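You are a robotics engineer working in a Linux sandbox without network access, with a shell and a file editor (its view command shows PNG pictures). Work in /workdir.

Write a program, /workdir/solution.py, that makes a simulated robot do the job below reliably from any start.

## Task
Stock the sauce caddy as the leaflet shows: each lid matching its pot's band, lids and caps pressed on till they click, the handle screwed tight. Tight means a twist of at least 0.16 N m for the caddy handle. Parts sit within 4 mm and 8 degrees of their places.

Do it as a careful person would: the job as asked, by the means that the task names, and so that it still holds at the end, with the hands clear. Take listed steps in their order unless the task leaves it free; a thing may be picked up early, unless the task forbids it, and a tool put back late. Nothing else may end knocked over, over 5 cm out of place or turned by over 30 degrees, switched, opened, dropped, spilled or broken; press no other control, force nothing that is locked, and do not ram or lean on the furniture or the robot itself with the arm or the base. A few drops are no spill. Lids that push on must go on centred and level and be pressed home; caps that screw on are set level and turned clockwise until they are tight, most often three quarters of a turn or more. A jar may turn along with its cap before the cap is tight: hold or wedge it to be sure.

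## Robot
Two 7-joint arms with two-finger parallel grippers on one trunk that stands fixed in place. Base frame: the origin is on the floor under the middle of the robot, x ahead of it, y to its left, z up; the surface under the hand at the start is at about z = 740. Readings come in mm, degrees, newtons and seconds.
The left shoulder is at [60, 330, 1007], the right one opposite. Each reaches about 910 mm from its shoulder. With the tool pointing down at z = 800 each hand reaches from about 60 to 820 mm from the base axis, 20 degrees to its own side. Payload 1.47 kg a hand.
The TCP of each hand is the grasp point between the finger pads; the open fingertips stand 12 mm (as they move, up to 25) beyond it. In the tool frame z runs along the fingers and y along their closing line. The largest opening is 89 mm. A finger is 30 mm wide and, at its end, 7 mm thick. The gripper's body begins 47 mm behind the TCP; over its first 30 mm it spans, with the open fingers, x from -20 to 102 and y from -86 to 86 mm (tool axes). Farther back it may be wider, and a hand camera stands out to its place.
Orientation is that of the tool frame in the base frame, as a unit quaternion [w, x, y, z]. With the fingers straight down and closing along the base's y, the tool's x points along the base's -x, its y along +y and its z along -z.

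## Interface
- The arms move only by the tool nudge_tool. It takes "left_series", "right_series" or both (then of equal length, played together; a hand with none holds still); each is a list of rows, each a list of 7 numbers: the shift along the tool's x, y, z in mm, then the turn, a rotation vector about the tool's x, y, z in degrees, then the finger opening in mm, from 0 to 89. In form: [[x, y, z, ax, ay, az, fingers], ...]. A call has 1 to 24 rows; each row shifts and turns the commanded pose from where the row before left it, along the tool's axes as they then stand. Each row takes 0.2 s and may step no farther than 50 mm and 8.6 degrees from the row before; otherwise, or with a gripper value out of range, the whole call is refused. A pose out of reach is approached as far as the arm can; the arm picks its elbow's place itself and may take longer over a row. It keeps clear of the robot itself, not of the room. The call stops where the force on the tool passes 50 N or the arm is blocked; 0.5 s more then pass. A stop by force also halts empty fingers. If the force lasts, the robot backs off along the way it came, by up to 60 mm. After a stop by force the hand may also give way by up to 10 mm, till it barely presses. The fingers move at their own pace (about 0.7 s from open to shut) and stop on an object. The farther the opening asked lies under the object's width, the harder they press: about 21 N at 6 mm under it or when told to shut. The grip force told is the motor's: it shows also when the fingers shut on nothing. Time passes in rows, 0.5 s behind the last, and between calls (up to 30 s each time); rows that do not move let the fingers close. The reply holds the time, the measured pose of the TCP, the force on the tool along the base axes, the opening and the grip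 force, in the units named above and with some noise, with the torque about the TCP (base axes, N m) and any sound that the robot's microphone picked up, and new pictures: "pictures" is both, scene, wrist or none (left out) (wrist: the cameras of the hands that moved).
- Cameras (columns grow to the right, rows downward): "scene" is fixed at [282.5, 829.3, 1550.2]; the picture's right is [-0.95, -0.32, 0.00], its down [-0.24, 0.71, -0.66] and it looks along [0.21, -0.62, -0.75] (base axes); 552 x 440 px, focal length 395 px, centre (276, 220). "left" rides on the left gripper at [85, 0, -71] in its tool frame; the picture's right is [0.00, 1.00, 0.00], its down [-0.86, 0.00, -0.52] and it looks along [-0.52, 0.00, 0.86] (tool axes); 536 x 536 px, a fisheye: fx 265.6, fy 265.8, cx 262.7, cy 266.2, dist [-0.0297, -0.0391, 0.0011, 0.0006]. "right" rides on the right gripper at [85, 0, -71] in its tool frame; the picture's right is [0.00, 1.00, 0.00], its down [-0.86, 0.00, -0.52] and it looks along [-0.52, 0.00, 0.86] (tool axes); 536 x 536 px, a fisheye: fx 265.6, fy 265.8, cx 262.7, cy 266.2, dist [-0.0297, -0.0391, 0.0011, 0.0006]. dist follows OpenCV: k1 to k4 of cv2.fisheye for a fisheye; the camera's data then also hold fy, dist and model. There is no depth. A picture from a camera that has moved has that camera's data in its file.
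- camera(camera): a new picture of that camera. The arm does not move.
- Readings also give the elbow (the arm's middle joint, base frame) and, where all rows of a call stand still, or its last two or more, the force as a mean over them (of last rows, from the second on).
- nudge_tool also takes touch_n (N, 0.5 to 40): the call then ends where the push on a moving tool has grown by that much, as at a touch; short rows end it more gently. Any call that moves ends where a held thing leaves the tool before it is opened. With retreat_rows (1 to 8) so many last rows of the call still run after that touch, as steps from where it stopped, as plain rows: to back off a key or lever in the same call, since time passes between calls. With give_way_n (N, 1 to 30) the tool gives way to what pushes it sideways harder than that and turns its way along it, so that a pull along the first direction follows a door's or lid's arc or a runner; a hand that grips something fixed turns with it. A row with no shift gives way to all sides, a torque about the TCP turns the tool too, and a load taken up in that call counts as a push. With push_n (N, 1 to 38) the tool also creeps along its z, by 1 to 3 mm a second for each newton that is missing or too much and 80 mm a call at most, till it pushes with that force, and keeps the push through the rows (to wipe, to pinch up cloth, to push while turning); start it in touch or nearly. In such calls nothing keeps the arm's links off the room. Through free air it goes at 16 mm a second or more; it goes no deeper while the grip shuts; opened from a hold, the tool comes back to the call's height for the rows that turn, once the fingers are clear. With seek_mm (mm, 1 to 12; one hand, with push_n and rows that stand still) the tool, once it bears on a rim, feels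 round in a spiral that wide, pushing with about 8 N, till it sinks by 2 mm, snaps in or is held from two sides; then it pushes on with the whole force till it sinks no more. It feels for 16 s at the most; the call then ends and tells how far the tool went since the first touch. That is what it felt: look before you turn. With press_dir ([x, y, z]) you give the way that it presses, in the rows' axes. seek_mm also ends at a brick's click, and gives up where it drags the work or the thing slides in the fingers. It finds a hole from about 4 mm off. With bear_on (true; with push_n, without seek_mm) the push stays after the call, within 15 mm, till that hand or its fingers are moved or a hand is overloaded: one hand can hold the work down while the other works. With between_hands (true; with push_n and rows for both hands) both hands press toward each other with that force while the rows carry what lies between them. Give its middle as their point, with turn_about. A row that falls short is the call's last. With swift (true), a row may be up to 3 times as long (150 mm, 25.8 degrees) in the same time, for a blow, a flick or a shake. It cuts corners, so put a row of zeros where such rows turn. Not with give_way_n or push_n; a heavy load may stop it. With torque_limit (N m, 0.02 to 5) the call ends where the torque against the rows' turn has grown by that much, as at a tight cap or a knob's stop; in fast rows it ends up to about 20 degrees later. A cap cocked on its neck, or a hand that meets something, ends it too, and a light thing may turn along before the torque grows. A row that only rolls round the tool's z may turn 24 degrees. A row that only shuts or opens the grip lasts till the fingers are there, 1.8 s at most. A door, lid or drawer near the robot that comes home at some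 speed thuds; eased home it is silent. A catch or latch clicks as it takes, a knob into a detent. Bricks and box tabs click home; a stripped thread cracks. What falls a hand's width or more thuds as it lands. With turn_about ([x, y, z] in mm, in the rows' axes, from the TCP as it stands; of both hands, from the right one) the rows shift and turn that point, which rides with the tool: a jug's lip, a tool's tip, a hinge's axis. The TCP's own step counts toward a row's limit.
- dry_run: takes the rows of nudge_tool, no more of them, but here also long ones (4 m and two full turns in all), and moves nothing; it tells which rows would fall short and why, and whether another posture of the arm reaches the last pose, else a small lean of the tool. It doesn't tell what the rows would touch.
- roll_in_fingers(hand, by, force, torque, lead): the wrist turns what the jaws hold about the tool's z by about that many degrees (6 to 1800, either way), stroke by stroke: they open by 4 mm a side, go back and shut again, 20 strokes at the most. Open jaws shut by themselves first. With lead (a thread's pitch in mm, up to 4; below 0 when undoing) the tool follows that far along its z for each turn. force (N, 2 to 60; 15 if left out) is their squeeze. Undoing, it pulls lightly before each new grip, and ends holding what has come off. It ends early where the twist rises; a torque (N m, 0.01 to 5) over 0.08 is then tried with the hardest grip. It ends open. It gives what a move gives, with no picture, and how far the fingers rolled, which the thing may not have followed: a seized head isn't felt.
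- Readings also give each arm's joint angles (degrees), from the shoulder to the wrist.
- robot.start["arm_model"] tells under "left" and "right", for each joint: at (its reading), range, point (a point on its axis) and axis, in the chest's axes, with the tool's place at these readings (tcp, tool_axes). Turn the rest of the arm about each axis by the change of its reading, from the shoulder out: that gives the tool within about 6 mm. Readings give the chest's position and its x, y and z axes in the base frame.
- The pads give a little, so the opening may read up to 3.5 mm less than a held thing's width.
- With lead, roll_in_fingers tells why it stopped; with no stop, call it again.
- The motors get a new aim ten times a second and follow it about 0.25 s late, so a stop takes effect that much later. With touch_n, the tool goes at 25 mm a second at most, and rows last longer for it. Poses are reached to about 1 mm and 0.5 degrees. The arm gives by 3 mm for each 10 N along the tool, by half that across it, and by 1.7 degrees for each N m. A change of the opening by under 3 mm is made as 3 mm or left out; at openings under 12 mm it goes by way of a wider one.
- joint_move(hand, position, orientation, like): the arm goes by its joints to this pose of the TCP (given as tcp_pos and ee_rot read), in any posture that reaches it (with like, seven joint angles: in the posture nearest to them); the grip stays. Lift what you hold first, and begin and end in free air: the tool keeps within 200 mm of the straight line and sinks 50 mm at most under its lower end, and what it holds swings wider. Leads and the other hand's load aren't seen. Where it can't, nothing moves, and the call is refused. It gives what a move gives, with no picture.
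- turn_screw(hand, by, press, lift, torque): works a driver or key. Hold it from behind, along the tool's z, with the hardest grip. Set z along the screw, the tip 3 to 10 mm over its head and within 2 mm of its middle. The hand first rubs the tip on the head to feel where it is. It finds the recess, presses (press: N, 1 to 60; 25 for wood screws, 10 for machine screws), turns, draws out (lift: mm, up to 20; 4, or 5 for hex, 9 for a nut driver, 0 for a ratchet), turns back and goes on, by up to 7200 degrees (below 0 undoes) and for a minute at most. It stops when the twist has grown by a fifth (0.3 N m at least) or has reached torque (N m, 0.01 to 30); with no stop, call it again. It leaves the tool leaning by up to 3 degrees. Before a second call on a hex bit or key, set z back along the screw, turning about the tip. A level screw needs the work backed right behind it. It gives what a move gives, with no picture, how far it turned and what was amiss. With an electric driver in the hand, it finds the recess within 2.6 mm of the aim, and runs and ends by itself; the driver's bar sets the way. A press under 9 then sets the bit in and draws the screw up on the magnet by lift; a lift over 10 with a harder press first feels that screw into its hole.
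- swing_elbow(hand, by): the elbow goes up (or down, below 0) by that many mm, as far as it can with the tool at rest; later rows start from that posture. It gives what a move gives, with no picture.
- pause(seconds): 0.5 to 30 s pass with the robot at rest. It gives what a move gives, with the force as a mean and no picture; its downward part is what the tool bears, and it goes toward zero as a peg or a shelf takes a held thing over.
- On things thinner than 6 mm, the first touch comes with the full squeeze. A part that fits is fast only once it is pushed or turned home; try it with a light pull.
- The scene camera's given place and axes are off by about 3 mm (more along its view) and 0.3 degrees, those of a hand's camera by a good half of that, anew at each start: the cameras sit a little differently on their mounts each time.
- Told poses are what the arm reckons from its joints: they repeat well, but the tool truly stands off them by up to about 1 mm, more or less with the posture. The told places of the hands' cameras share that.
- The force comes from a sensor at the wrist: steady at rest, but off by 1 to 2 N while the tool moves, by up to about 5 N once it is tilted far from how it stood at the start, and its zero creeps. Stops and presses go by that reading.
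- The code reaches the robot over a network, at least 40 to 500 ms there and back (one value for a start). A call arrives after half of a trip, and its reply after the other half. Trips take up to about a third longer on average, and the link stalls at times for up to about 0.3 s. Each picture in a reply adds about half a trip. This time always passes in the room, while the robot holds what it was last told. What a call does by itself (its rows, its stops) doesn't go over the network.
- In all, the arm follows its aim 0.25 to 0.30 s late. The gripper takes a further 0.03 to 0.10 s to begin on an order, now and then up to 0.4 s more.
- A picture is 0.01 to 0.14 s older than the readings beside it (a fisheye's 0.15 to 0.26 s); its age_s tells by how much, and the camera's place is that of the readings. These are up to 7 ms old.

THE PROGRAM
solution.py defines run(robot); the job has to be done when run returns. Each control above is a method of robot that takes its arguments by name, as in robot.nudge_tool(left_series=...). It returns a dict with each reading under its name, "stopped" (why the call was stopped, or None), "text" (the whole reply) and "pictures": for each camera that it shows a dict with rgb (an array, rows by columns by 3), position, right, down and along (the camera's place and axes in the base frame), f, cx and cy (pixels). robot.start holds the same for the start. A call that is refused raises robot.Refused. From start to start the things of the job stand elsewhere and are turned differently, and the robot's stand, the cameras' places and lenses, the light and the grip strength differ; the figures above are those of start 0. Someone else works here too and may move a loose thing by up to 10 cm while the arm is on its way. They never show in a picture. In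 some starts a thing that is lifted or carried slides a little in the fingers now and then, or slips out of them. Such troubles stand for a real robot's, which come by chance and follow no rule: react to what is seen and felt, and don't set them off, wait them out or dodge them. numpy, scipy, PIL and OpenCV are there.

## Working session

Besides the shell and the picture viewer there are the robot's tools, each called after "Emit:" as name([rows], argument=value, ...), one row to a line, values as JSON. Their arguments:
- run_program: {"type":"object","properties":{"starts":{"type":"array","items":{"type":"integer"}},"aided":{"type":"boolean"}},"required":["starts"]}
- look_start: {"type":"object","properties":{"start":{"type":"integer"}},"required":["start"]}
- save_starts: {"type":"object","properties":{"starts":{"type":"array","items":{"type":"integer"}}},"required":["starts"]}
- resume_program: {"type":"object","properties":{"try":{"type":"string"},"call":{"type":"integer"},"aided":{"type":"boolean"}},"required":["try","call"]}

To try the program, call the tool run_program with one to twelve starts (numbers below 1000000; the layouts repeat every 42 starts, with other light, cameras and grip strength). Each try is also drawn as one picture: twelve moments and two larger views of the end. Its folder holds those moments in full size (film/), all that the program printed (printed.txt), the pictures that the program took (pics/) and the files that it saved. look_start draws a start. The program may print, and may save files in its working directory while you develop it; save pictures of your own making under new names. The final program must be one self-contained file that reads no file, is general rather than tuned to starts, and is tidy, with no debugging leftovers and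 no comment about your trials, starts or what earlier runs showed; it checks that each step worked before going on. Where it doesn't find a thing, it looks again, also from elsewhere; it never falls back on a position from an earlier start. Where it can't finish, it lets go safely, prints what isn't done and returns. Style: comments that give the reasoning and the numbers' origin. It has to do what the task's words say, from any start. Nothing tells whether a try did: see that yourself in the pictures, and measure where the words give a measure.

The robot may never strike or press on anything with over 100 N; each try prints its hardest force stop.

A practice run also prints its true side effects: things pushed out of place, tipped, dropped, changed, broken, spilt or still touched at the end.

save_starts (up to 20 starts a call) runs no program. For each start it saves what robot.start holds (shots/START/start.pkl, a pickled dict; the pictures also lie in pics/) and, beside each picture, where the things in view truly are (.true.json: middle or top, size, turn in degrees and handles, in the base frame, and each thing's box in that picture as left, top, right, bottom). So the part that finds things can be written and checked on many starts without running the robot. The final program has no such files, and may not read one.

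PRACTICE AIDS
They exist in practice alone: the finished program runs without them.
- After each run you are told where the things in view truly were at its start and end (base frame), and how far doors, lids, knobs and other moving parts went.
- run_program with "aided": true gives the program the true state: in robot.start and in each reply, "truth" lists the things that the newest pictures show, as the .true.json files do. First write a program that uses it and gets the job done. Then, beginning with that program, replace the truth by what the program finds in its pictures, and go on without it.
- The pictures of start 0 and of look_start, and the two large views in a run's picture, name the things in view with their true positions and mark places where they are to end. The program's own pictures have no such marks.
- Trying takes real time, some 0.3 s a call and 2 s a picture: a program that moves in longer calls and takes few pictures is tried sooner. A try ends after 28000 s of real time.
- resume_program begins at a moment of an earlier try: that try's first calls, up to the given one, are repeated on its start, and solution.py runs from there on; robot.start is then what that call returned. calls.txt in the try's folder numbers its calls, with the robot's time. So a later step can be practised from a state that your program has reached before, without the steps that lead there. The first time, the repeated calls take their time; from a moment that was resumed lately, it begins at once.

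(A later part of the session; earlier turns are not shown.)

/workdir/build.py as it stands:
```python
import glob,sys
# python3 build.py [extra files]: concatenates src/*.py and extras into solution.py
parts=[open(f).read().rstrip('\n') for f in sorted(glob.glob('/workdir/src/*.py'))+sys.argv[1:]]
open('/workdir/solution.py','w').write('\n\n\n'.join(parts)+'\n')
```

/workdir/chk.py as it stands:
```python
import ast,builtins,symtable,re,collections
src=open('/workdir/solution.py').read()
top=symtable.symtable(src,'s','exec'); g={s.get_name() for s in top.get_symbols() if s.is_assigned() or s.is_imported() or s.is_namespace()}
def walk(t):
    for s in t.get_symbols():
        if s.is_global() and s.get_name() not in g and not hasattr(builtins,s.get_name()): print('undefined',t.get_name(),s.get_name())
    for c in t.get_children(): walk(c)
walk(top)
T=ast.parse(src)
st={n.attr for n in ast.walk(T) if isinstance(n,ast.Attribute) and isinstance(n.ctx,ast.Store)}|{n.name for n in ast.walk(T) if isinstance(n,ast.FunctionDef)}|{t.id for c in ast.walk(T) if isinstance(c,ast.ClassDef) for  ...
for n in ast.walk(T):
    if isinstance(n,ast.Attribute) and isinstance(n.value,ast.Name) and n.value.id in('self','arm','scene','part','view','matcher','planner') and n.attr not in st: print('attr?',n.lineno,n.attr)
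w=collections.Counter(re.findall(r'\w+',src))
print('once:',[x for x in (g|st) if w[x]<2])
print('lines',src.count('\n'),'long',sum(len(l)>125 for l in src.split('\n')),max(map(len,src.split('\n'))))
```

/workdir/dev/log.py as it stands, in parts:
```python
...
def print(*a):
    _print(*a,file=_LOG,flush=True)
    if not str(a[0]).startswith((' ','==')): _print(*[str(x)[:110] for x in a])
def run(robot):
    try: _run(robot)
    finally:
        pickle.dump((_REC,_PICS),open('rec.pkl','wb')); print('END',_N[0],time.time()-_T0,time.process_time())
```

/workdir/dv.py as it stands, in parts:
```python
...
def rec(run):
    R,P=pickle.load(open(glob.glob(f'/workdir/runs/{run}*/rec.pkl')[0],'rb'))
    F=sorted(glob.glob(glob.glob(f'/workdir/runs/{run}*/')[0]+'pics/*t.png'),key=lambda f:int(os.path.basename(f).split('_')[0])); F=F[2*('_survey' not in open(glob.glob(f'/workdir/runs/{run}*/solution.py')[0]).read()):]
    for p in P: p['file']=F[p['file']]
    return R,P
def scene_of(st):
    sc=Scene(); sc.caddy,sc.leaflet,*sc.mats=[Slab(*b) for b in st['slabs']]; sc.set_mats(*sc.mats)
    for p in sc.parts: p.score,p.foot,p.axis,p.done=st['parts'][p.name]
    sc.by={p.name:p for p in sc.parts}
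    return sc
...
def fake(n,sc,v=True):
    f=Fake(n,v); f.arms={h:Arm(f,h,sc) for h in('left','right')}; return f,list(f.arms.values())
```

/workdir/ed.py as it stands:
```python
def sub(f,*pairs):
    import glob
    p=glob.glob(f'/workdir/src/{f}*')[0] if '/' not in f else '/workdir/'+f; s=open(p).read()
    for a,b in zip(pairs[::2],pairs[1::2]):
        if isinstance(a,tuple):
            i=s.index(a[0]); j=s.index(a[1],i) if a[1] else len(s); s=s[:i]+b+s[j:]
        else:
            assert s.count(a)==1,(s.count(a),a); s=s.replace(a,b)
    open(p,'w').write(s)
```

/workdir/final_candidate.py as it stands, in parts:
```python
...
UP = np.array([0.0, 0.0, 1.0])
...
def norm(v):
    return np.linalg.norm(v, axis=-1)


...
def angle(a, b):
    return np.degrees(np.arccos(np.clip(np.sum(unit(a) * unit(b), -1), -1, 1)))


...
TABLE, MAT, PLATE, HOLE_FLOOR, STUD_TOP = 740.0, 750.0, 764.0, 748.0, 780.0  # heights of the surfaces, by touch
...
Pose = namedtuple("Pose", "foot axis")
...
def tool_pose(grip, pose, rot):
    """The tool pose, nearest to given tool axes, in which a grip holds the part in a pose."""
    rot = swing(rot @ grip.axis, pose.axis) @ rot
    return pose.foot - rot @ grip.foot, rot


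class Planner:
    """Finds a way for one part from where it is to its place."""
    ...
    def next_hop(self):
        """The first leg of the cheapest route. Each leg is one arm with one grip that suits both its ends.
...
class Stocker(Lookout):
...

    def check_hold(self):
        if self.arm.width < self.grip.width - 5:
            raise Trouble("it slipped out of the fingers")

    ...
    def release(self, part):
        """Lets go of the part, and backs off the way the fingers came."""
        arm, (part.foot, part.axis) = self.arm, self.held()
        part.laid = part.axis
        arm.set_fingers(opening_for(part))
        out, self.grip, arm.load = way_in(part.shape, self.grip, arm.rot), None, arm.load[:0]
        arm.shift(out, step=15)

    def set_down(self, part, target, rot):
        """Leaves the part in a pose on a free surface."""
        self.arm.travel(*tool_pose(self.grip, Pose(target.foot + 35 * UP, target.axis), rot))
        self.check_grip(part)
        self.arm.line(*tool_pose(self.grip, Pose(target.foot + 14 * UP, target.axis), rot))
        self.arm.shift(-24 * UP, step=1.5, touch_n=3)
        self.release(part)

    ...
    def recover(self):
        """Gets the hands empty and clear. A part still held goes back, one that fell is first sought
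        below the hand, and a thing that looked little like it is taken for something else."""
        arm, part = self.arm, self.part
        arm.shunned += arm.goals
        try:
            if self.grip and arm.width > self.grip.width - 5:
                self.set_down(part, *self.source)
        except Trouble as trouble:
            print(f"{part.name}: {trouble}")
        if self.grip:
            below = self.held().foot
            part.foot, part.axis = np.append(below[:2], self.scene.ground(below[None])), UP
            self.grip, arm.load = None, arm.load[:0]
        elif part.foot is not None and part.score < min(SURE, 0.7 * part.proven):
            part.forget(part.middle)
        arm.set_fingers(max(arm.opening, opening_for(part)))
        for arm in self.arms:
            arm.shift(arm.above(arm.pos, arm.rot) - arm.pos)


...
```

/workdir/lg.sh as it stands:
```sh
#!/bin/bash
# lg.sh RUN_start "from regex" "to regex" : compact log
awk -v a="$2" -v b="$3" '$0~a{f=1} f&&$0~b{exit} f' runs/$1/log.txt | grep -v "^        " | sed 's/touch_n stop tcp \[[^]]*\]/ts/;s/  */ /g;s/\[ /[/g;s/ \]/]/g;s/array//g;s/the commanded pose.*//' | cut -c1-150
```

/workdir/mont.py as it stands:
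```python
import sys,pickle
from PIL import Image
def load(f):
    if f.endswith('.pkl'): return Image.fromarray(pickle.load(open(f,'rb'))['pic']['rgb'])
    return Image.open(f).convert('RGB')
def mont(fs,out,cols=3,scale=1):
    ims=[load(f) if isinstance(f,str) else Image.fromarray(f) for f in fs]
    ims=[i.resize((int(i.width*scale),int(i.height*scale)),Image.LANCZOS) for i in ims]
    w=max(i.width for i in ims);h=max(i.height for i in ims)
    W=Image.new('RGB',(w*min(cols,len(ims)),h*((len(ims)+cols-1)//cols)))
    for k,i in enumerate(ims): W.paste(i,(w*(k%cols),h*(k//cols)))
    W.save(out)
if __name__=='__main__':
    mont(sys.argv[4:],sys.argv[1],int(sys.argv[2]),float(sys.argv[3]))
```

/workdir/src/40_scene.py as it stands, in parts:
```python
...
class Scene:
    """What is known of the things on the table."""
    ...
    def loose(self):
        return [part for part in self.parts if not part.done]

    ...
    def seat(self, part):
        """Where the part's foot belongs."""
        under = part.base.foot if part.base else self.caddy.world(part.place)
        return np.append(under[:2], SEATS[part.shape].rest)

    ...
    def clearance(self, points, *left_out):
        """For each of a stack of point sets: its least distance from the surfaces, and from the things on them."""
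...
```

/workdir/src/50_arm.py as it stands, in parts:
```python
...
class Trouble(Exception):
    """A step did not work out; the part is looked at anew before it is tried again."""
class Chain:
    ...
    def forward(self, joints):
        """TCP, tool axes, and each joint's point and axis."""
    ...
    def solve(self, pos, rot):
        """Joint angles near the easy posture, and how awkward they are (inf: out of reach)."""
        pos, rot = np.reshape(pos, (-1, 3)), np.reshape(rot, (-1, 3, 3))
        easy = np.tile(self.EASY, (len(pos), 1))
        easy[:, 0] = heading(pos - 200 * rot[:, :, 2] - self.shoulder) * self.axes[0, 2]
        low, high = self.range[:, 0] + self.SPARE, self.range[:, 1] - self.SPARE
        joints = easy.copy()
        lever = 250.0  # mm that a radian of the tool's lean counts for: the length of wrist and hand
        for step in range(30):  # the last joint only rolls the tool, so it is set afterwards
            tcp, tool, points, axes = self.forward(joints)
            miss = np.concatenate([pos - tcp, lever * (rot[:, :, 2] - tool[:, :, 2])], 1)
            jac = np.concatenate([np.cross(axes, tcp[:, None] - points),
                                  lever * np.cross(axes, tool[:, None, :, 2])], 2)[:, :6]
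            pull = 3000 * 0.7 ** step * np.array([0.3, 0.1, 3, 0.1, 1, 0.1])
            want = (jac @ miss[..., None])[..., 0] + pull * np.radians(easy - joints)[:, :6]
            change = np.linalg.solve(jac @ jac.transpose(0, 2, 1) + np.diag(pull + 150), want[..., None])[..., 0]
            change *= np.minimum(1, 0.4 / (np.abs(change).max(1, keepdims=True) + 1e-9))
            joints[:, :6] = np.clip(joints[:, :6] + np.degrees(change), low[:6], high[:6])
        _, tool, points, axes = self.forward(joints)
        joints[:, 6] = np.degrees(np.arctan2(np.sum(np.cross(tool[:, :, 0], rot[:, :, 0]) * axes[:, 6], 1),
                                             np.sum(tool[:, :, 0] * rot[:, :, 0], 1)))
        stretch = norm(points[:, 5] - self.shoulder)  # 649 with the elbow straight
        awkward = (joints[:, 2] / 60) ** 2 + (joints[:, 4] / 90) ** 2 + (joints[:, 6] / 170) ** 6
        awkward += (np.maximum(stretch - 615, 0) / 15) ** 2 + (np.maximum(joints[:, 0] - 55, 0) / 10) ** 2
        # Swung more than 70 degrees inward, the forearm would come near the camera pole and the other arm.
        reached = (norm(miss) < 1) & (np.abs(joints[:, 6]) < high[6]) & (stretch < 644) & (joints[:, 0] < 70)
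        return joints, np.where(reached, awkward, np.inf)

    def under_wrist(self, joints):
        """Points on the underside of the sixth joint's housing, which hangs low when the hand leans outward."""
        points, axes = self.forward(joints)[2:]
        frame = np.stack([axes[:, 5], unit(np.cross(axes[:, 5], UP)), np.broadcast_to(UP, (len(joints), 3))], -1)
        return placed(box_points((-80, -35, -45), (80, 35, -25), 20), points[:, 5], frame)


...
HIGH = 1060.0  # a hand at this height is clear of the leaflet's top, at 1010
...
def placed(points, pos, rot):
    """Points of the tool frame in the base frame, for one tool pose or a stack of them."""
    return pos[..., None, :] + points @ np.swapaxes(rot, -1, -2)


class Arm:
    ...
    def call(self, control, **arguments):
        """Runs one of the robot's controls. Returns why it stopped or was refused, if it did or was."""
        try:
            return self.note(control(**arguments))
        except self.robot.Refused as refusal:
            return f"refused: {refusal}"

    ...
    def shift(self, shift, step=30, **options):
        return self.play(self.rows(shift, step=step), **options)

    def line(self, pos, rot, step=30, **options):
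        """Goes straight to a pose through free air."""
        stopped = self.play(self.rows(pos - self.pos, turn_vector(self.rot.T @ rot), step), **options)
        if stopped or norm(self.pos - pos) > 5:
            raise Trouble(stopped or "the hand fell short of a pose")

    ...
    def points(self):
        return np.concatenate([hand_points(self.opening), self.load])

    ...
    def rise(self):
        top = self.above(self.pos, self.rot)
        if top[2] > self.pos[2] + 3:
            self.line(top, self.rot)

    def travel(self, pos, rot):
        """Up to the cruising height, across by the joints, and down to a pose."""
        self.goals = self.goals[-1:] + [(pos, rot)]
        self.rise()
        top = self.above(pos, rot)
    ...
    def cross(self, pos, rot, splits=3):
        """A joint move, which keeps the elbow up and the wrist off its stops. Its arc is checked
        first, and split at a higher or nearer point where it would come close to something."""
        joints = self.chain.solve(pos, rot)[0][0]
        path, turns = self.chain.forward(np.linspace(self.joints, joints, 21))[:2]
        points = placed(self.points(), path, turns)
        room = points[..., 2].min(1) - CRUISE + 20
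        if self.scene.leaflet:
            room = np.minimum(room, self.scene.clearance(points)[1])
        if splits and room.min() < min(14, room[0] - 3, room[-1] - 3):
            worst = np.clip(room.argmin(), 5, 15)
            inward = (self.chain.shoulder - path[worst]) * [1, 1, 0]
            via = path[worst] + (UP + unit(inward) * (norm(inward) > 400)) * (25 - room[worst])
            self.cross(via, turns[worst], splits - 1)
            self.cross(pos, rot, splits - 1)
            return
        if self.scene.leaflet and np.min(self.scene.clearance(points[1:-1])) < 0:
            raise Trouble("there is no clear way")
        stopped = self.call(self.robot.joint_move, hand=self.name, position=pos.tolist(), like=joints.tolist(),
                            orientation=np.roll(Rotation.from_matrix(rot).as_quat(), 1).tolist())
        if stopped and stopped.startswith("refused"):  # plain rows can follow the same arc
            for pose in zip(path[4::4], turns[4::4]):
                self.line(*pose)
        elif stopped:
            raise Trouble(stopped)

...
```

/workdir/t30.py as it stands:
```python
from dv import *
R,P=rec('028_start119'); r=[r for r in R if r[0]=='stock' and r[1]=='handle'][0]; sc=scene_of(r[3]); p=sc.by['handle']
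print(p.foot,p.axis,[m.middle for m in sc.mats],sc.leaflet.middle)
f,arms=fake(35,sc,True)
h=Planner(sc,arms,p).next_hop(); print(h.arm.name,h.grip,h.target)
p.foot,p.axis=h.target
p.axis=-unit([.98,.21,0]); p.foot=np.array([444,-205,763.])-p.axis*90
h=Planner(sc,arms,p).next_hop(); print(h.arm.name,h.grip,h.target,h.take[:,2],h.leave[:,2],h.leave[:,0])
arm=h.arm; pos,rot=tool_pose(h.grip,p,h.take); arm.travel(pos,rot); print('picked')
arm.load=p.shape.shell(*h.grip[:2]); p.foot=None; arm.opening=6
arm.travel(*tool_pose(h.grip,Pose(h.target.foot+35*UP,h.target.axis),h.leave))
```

```bash
cd /workdir && ./lg.sh 036_start420035 "hop" "ZZZ" | head -60
```

```text
 hop right slant -36 w 14 foot [31.3 0. 81.2] lean 52->36 to (([288.1, -200.5, 750.]), ([0., 0., 1.]))
 at right n [432. -170. 886.] [18. -6. 5. 138. 1. 48. -115.]
 at right J [414. -150. 902.] [28. -22. -2. 161. 4. 16. -60.]
 JOINT right [414. -150. 902.] [28. -22. -2. 161. 4. 16. -60.] -> [404. -214. 888.] [31. -12. 3. 178. 26. -41. -6.] refused: it found no way there; no
 at right J [414. -150. 902.] [28. -22. -2. 161. 4. 16. -60.]
 at right n [420. -146. 897.] [29. -20. -0. 164. 10. 5. -50.]
 at right n [425. -148. 896.] [29. -18. 2. 168. 16. -7. -41.]
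 at right n [428. -159. 896.] [34. -16. -1. 171. 21. -19. -31.]
 at right n [427. -177. 903.] [37. -14. -2. 175. 25. -31. -19.]
 at right n [424. -200. 910.] [38. -12. -3. 178. 28. -42. -8.]
 at right n [405. -214. 818.] [34. 21. -7. 176. 12. -69. 8.]
 at right n [405. -214. 819.] [34. 21. -6. 176. 12. -68. 8.]
 glance[4] True [1.9 0.1 -0.] 
 at right n [406. -214. 783.] [35. 36. -8. 172. 10. -77. 12.]
 touch_n tcp [406.5 -213.5 782.7] foot None F [0.2 0.5 0.1] T [-4. 9. -6.] w 42.3
 at right n [406. -213. 783.] [35. 35. -8. 172. 10. -77. 12.]
 picked [30.9 0. 80.9] -35.8 w 14.0
 at right n [406. -214. 898.] [110. 69. -109. 174. -56. -68. 83.]
handle: there is no clear way
handle: there is no clear way
 heard thud # 24
 at right n [406. -213. 898.] [110. 69. -109. 174. -56. -68. 83.]
 at left n [330. 520. 1060.] [-34. -29. -1. 129. -1. 80. -34.]
 at right n [406. -213. 898.] [110. 69. -109. 174. -56. -68. 83.]
 at left n [330. 520. 1060.] [-34. -29. -1. 129. -1. 80. -34.]
 at right n [406. -213. 1061.] [108. 69. -142. 150. -96. -73. 108.]
Not done: handle
END 28 1187.2179608345032 16.862914366
```

```bash
cd /workdir; cat > t31.py <<'E'
from dv import *
from multiprocessing import Pool
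f,arms=fake(35,Scene(),False); c=arms[1].chain
J=np.tile(c.EASY,(8,1)); J[:,3]=[140,150,155,160,165,170,175,178]; print(J[:,3],norm(c.forward(J)[2][:,5]-c.shoulder))
def fold(arm,pos,rot):
    j=arm.chain.solve(pos,rot)[0]; d=arm.chain.forward(j)[2][0,5]-arm.chain.shoulder; d[2]=max(d[2],0); return round(norm(d))
def job(run):
    R,P=rec(run); out=[]
    for k,r in enumerate(R[:-2]):
        if r[0]=='refit' and R[k+2][0]=='glance' and (angle(r[4][1],UP)>10 or r[4][0][0]<260):
            sc=scene_of(R[k+2][3]); p=sc.by[r[1]]; f,arms=fake(int(run.split('start')[1]),sc,False)
            h=Planner(sc,arms,p).next_hop() or Planner(sc,arms,p,True).next_hop()
            out.append((run,k,p.name,h and (h.arm.name,fold(h.arm,*tool_pose(h.grip,p,h.take)),fold(h.arm,*tool_pose(h.grip,h.target or Pose(sc.seat(p),UP),h.leave)),h.target is not None)))
    return out
runs=[os.path.basename(os.path.dirname(f)) for a in sys.argv[2:] for f in sorted(glob.glob(f'/workdir/runs/{a}*/rec.pkl'))]
with Pool(2) as pool: A=sum(pool.map(job,runs,1),[])
pickle.dump(A,open(sys.argv[1],'wb')); print(len(A),[a[:3] for a in A if not a[3]])
print(sorted((min(a[3][1:3]),a[2]) for a in A if a[3])[:30])
E
time timeout 570 python3 t31.py /tmp/old.pkl 032 033 034
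```

```text
[140. 150. 155. 160. 165. 170. 175. 178.] [341.65 293.   267.95 242.5  216.76 190.83 164.88 149.38]
133 []
[(139, 'tomato pot'), (154, 'tomato lid'), (157, 'celery lid'), (157, 'garlic lid'), (158, 'onion pot'), (158, 'walnut pot'), (166, 'garlic lid'), (166, 'walnut pot'), (166, 'walnut pot'), (166, 'walnut pot'), (169, 'tomato pot'), (171, 'carrot pot'), (171, 'onion pot'), (176, 'celery lid'), (180, 'celery lid'), (187, 'tomato lid'), (189, 'celery lid'), (190, 'celery lid'), (191, 'celery lid'), (191, 'celery lid'), (192, 'tomato lid'), (198, 'garlic lid'), (199, 'celery lid'), (202, 'handle'), (208, 'onion pot'), (214, 'carrot pot'), (217, 'celery lid'), (218, 'oil cap'), (219, 'tomato lid'), (222, 'handle')]
real	5m48.313s
user	10m50.751s
sys	0m13.034s
```

```bash
cd /workdir && python3 - <<'E'
from ed import sub
sub('50',('''        stretch = norm(points[:, 5]''','''    def under_wrist'''),'''        wrist = points[:, 5] - self.shoulder
        stretch = norm(wrist)  # 649 with the elbow straight, 150 with it folded shut
        awkward = (joints[:, 2] / 60) ** 2 + (joints[:, 4] / 90) ** 2 + (joints[:, 6] / 170) ** 6
        awkward += np.sum(np.maximum([(stretch - 615) / 15, (200 - stretch) / 45, (joints[:, 0] - 55) / 10], 0) ** 2, 0)
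        # Swung more than 70 degrees inward, the forearm would come near the camera pole and the other arm.
        reached = (norm(miss) < 1) & (np.abs(joints[:, 6]) < high[6]) & (stretch < 644) & (joints[:, 0] < 70)
        # A low wrist has to pass the shoulder when it lifts; without room for that, the elbow swings out.
        reached &= (norm(wrist[:, :2]) > 195) | (wrist[:, 2] > 60)
        return joints, np.where(reached, awkward, np.inf)

''','''            self.line(top, self.rot)

''','''            self.line(top, self.rot)
        if abs(self.joints[2]) > 60:  # rows have let the elbow sink sideways, from where joint moves swing wide
            self.line(np.append(self.pos[:2], max(self.pos[2], HIGH)), self.rot, touch_n=15)
            self.call(self.robot.swing_elbow, hand=self.name, by=400)

''',('''        if self.scene.leaflet and np.min(self.scene.clearance(points[1:-1]))''','''            raise Trouble("there is no'''),
'''        if self.scene.leaflet and np.min(self.scene.clearance(points[3:], *self.scene.loose())) < 0:
''','''  # plain rows can follow the same arc
''','''  # plain rows can follow the same arc, feeling their way
''','''                self.line(*pose)
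''','''                self.line(*pose, touch_n=15)
''')
sub('80',('''        try:
            if self.grip and arm.width > self.grip.width - 5:''','''        if self.grip:
            below'''),'''        try:
            if self.holding():
                self.set_down(part, *self.source)
        except Trouble as trouble:
            print(f"{part.name}: {trouble}")
            if self.holding():  # rather than dropped, it is lowered right here until it rests on something
                arm.shift((TABLE - placed(arm.points(), arm.pos, arm.rot)[:, 2].min()) * UP, step=3, touch_n=3)
                self.release(part)
''','''    def check_hold(self):
        if self.arm.width < self.grip.width - 5:
''','''    def holding(self):
        """The fingers are told to shut 8 mm farther than the part lets them, so without it they do."""
        return self.grip is not None and self.arm.width > self.grip.width - 5

    def check_hold(self):
        if not self.holding():
''')
E
python3 build.py; python3 chk.py; python3 t30.py | tail -14;  python3 build.py dev/log.py dev/res.py
```

```text
once: []
lines 1731 long 0 120
[ 573.65 -180.9   751.18] [ 0.57 -0.82  0.06] [array([402.44, 339.6 , 745.  ]), array([ 403.01, -280.61,  745.  ])] [730.2   36.85 877.86]
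right Grip(foot=array([-102.64,    0.  ,   91.35]), axis=array([ 0.82, -0.  , -0.57]), width=np.float64(30.8), cost=1.375) Pose(foot=array([467.46, 259.61, 750.  ]), axis=array([0., 0., 1.]))
right Grip(foot=array([55.63,  0.  , 62.92]), axis=array([-0.82, -0.  , -0.57]), width=np.float64(14.0), cost=1.875) Pose(foot=array([ 408.07, -200.61,  750.  ]), axis=array([0., 0., 1.])) [ 0.56  0.12 -0.82] [-0.79 -0.21 -0.57] [ 0.55  0.15 -0.82]
J right [ 452. -203.  881.] [ -0. -15.  17. 166. -11.  -6.  17.]
L right [ 452. -203.  783.] [ 25.  13.  -1. 164.  12. -33.  -0.]
picked
L right [ 452. -203.  897.] [  6. -19.  10. 165. -13.  -2.  18.]
J right [ 424. -232.  928.] [ 16. -23.   1. 149.  -8.  43.  14.]
J right [ 401. -233.  948.] [ 18.  -9.   0. 128.  -3.  75.   9.]
J right [ 427. -196.  944.] [ 18.  34.   0.  81.   3. 120.   3.]
L right [ 427. -196.  867.] [ 18.  39.   0.  86.   3. 110.   3.]
```

Emit:
resume_program(try="035_start420035", call=719, aided=false)

```text
start 420035: the program ran to its end; ended at 1512 s after 80 calls; force stops 0; side effects: none; picture: runs/037_start420035/film.png
truly, at the start (base frame, mm): sauce caddy middle [441.0, 28.0, 760.0], turned -93.0 degrees; carrot pot middle [285.0, 340.0, 773.0], turned -90.0 degrees; celery pot middle [363.0, 420.0, 773.0], turned -90.0 degrees; onion pot middle [250.0, -451.0, 765.0], turned -172.0 degrees; garlic pot middle [363.0, -200.0, 773.0], turned -90.0 degrees; tomato pot middle [252.0, 431.0, 773.0], turned 114.0 degrees; walnut pot middle [275.0, -248.0, 773.0], turned -152.0 degrees; oil cruet middle [600.0, 252.0, 787.0], turned 57.0 degrees; vinegar cruet middle [509.0, -213.0, 797.0], turned 57.0 degrees; small salt shaker middle [442.0, 293.0, 783.0], turned 178.0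 degrees; small pepper shaker middle [438.0, -280.0, 783.0], turned 164.0 degrees; orange pot lid middle [363.0, 340.0, 756.0], turned -90.0 degrees; green pot lid middle [294.0, 267.0, 756.0], turned -84.0 degrees; white pot lid middle [363.0, -280.0, 756.0], turned -90.0 degrees; yellow pot lid middle [244.0, -154.0, 752.0], turned -34.0 degrees; red pot lid middle [441.0, 367.0, 756.0], turned 163.0 degrees
truly, at the end (base frame, mm): sauce caddy middle [441.0, 28.0, 760.0], turned -93.0 degrees; carrot pot middle [377.0, 143.0, 771.0], turned -105.0 degrees; celery pot middle [373.0, 69.0, 771.0], turned -106.0 degrees; onion pot middle [368.0, -4.0, 771.0], turned 10.0 degrees; garlic pot middle [363.0, -78.0, 771.0], turned -60.0 degrees; tomato pot middle [451.0, 139.0, 771.0], turned 53.0 degrees; walnut pot middle [438.0, -82.0, 771.0], turned -152.0 degrees; oil cruet middle [522.0, 135.0, 795.0], turned 71.0 degrees; vinegar cruet middle [510.0, -86.0, 795.0], turned 87.0 degrees; small salt shaker middle [517.0, 68.0, 781.0], turned 148.0 degrees; small pepper shaker middle [513.0, -20.0, 781.0], turned 179.0 degrees; orange pot lid middle [377.0, 143.0, 792.0], turned -105.0 degrees; green pot lid middle [373.0, 69.0, 792.0], turned -130.0 degrees; white pot lid middle [368.0, -4.0, 792.0], turned -45.0 degrees; yellow pot lid middle [363.0, -78.0, 792.0], turned -124.0 degrees; red pot lid middle [451.0, 139.0, 792.0], turned 88.0 degrees
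The caddy is stocked.
END 80 317.845654964447 42.890010356
```

```bash
cd /workdir && ./lg.sh 037_start420035 "hop" "ZZZ" | uniq | grep -v "^ at.* n " | cut -c1-130 | head -50
```

```text
 hop right slant -90 w 31 foot [125. 0. 20.2] lean 2->0 to (([468. , -211.5, 765.4]), ([-0., -1., 0.]))
 at right J [364. -223. 886.] [18. -21. 2. 151. 1. 52. 7.]
 glance[4] True [0.6 -0. 0.] 
 touch_n tcp [364.5 -222.1 782.7] foot None F [0.2 0.4 0.1] T [-6. 5. 2.] w 42.3
 picked [124.6 0. 20.7] -90.0 w 31.5
 at right J [468. -336. 898.] [3. -6. -4. 136. -0. 50. -90.]
 grip[5] d [-0.6 0.4 -0.9] da [0. 0.1 -0.3] 
 ts foot [467.7 -211.5 762.8] F [0.5 0.4 0.] T [-7. 4. 2.] w 31.5
 at right J [451. -322. 886.] [-3. -9. 4. 141. 1. 48. 114.]
 at right J [512. -275. 874.] [2. 4. 5. 128. -0. 48. 0.]
 at right J [441. -246. 874.] [7. -7. 6. 142. 1. 46. -115.]
 refit[6] handle True 0.58->0.55 foot [467.9 -211.2 757.5] tilt 88 moved 3.3
 NOHOP[8]
 hop right slant -36 w 31 foot [63.7 0. 125.3] lean 52->36 to (([288.1, -200.5, 750.]), ([0., 0., 1.]))
 at right J [436. -301. 897.] [4. -1. -11. 130. 22. 68. -126.]
 at right J [469. -349. 889.] [-27. 12. 1. 125. 46. 78. -141.]
 glance[9] True [0.4 0.3 0.] 
 touch_n tcp [469.4 -349.1 784.5] foot None F [0.2 0.6 -0.4] T [-4. 7. 0.] w 43.2
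 picked [64. 0. 125.3] -36.0 w 31.5
 at right J [345. -203. 992.] [1. -3. 12. 117. 14. 101. -41.]
 at right J [307. -189. 1001.] [28. -6. 2. 118. -0. 104. -0.]
 grip[10] d [2.8 -0. 1.8] da [-0.5 0.2 0.4] 
 ts foot [288.2 -200.5 746.8] F [0.2 0.4 0.3] T [-10. 7. 3.] w 31.5
 at right J [287. -245. 923.] [22. -46. -1. 162. -1. 64. 112.]
 at right J [326. -178. 923.] [29. -30. 0. 152. 0. 58. -0.]
 at right J [250. -178. 923.] [39. -46. -1. 162. -0. 64. -110.]
 refit[11] handle True 0.55->0.45 foot [290.2 -198.2 750.] tilt 0 moved 4.6
 hop right slant 0 w 31 foot [-0. 0. 134.7] lean 0->0 to None
 at right J [260. -183. 937.] [36. -46. 0. 159. 0. 66. -79.]
 at right J [291. -198. 925.] [29. -40. 1. 158. 0. 62. 14.]
 glance[13] True [1.6 -0.1 0.] 
 touch_n tcp [290.9 -198. 884.] foot None F [0. 0.4 0.1] T [-6. 3. 1.] w 42.8
 picked [1.3 -0. 134.1] -0.3 w 31.5
 at right J [443. 26. 996.] [38. 9. 5. 101. -1. 70. -1.]
 grip[14] d [0.5 -0.1 0.3] da [-0. 0.2 0.] 
 aim[15] [445.6 28.2 769.] d [1.2 1. 0.] 
 grip[16] d [-0.1 -0.2 0.1] da [0.1 0.2 0.] 
 aim[17] [445.6 28.1 769.] d [-0. -0.1 0.] 
 ts foot [446.2 28.1 769.6] F [-0.1 0. 0.] T [-5. 5. 1.] w 31.5
 rolled 1060.0 [443.9, 27.9, 901.4]
 rolled 1.0 [444.0, 27.7, 901.4]
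 STOP # 75 the twist at the wrist rose to the torque asked for
 glance[18] True [0.5 0.2 0.] 
The caddy is stocked.
END 80 317.845654964447 42.890010356
```

```bash
cd /workdir && wc -l src/* && cat build.py chk.py ok.sh ends.py
```

```text
   65 src/00_head.py
  135 src/10_shapes.py
   44 src/15_parts.py
  174 src/20_view.py
  148 src/30_match.py
  309 src/40_scene.py
  234 src/50_arm.py
  168 src/60_plan.py
  130 src/70_job.py
  307 src/80_work.py
 1714 total
import glob,sys
# python3 build.py [extra files]: concatenates src/*.py and extras into solution.py
parts=[open(f).read().rstrip('\n') for f in sorted(glob.glob('/workdir/src/*.py'))+sys.argv[1:]]
open('/workdir/solution.py','w').write('\n\n\n'.join(parts)+'\n')
import ast,builtins,symtable,re,collections
src=open('/workdir/solution.py').read()
top=symtable.symtable(src,'s','exec'); g={s.get_name() for s in top.get_symbols() if s.is_assigned() or s.is_imported() or s.is_namespace()}
def walk(t):
    for s in t.get_symbols():
        if s.is_global() and s.get_name() not in g and not hasattr(builtins,s.get_name()): print('undefined',t.get_name(),s.get_name())
    for c in t.get_children(): walk(c)
walk(top)
T=ast.parse(src)
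st={n.attr for n in ast.walk(T) if isinstance(n,ast.Attribute) and isinstance(n.ctx,ast.Store)}|{n.name for n in ast.walk(T) if isinstance(n,ast.FunctionDef)}|{t.id for c in ast.walk(T) if isinstance(c,ast.ClassDef) for a in c.body if isinstance(a,ast.Assign) for t in ast.walk(a) if isinstance(t,ast.Name)}
for n in ast.walk(T):
    if isinstance(n,ast.Attribute) and isinstance(n.value,ast.Name) and n.value.id in('self','arm','scene','part','view','matcher','planner') and n.attr not in st: print('attr?',n.lineno,n.attr)
w=collections.Counter(re.findall(r'\w+',src))
print('once:',[x for x in (g|st) if w[x]<2])
print('lines',src.count('\n'),'long',sum(len(l)>125 for l in src.split('\n')),max(map(len,src.split('\n'))))
for r in runs/$1*; do echo -n "${r#*start}: $(grep -c "heard.*snap" $r/log.txt)/$(grep -c "torque asked" $r/log.txt)  "; done; echo; date
# montage of the last wrist picture and last film frame of each try
import cv2,glob,sys,os,numpy as np
T=[]
for d in sorted(glob.glob(f'runs/{sys.argv[1]}*/')):
    F=sorted(glob.glob(d+'pics/*t.png'),key=lambda f:int(os.path.basename(f).split('_')[0]))
    a=cv2.resize(cv2.imread(F[-1])[:400,48:488],(330,300))
    f=cv2.imread(sorted(glob.glob(d+'film/[0-9]*.png'))[-1]); h,w=f.shape[:2]
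    b=cv2.resize(f[int(.1*h):int(.7*h),int(.25*w):int(.78*w)],(330,300),interpolation=cv2.INTER_CUBIC)
    im=(255*(np.vstack([a,b])/255)**.7).astype(np.uint8); cv2.putText(im,d.split('start')[1][:-1],(4,20),0,.7,(255,255,255),2); T.append(im)
T+=[T[0]*0]*(-len(T)%4)
cv2.imwrite('v/ends.png',np.vstack([np.hstack(T[i:i+4]) for i in range(0,len(T),4)]))
```

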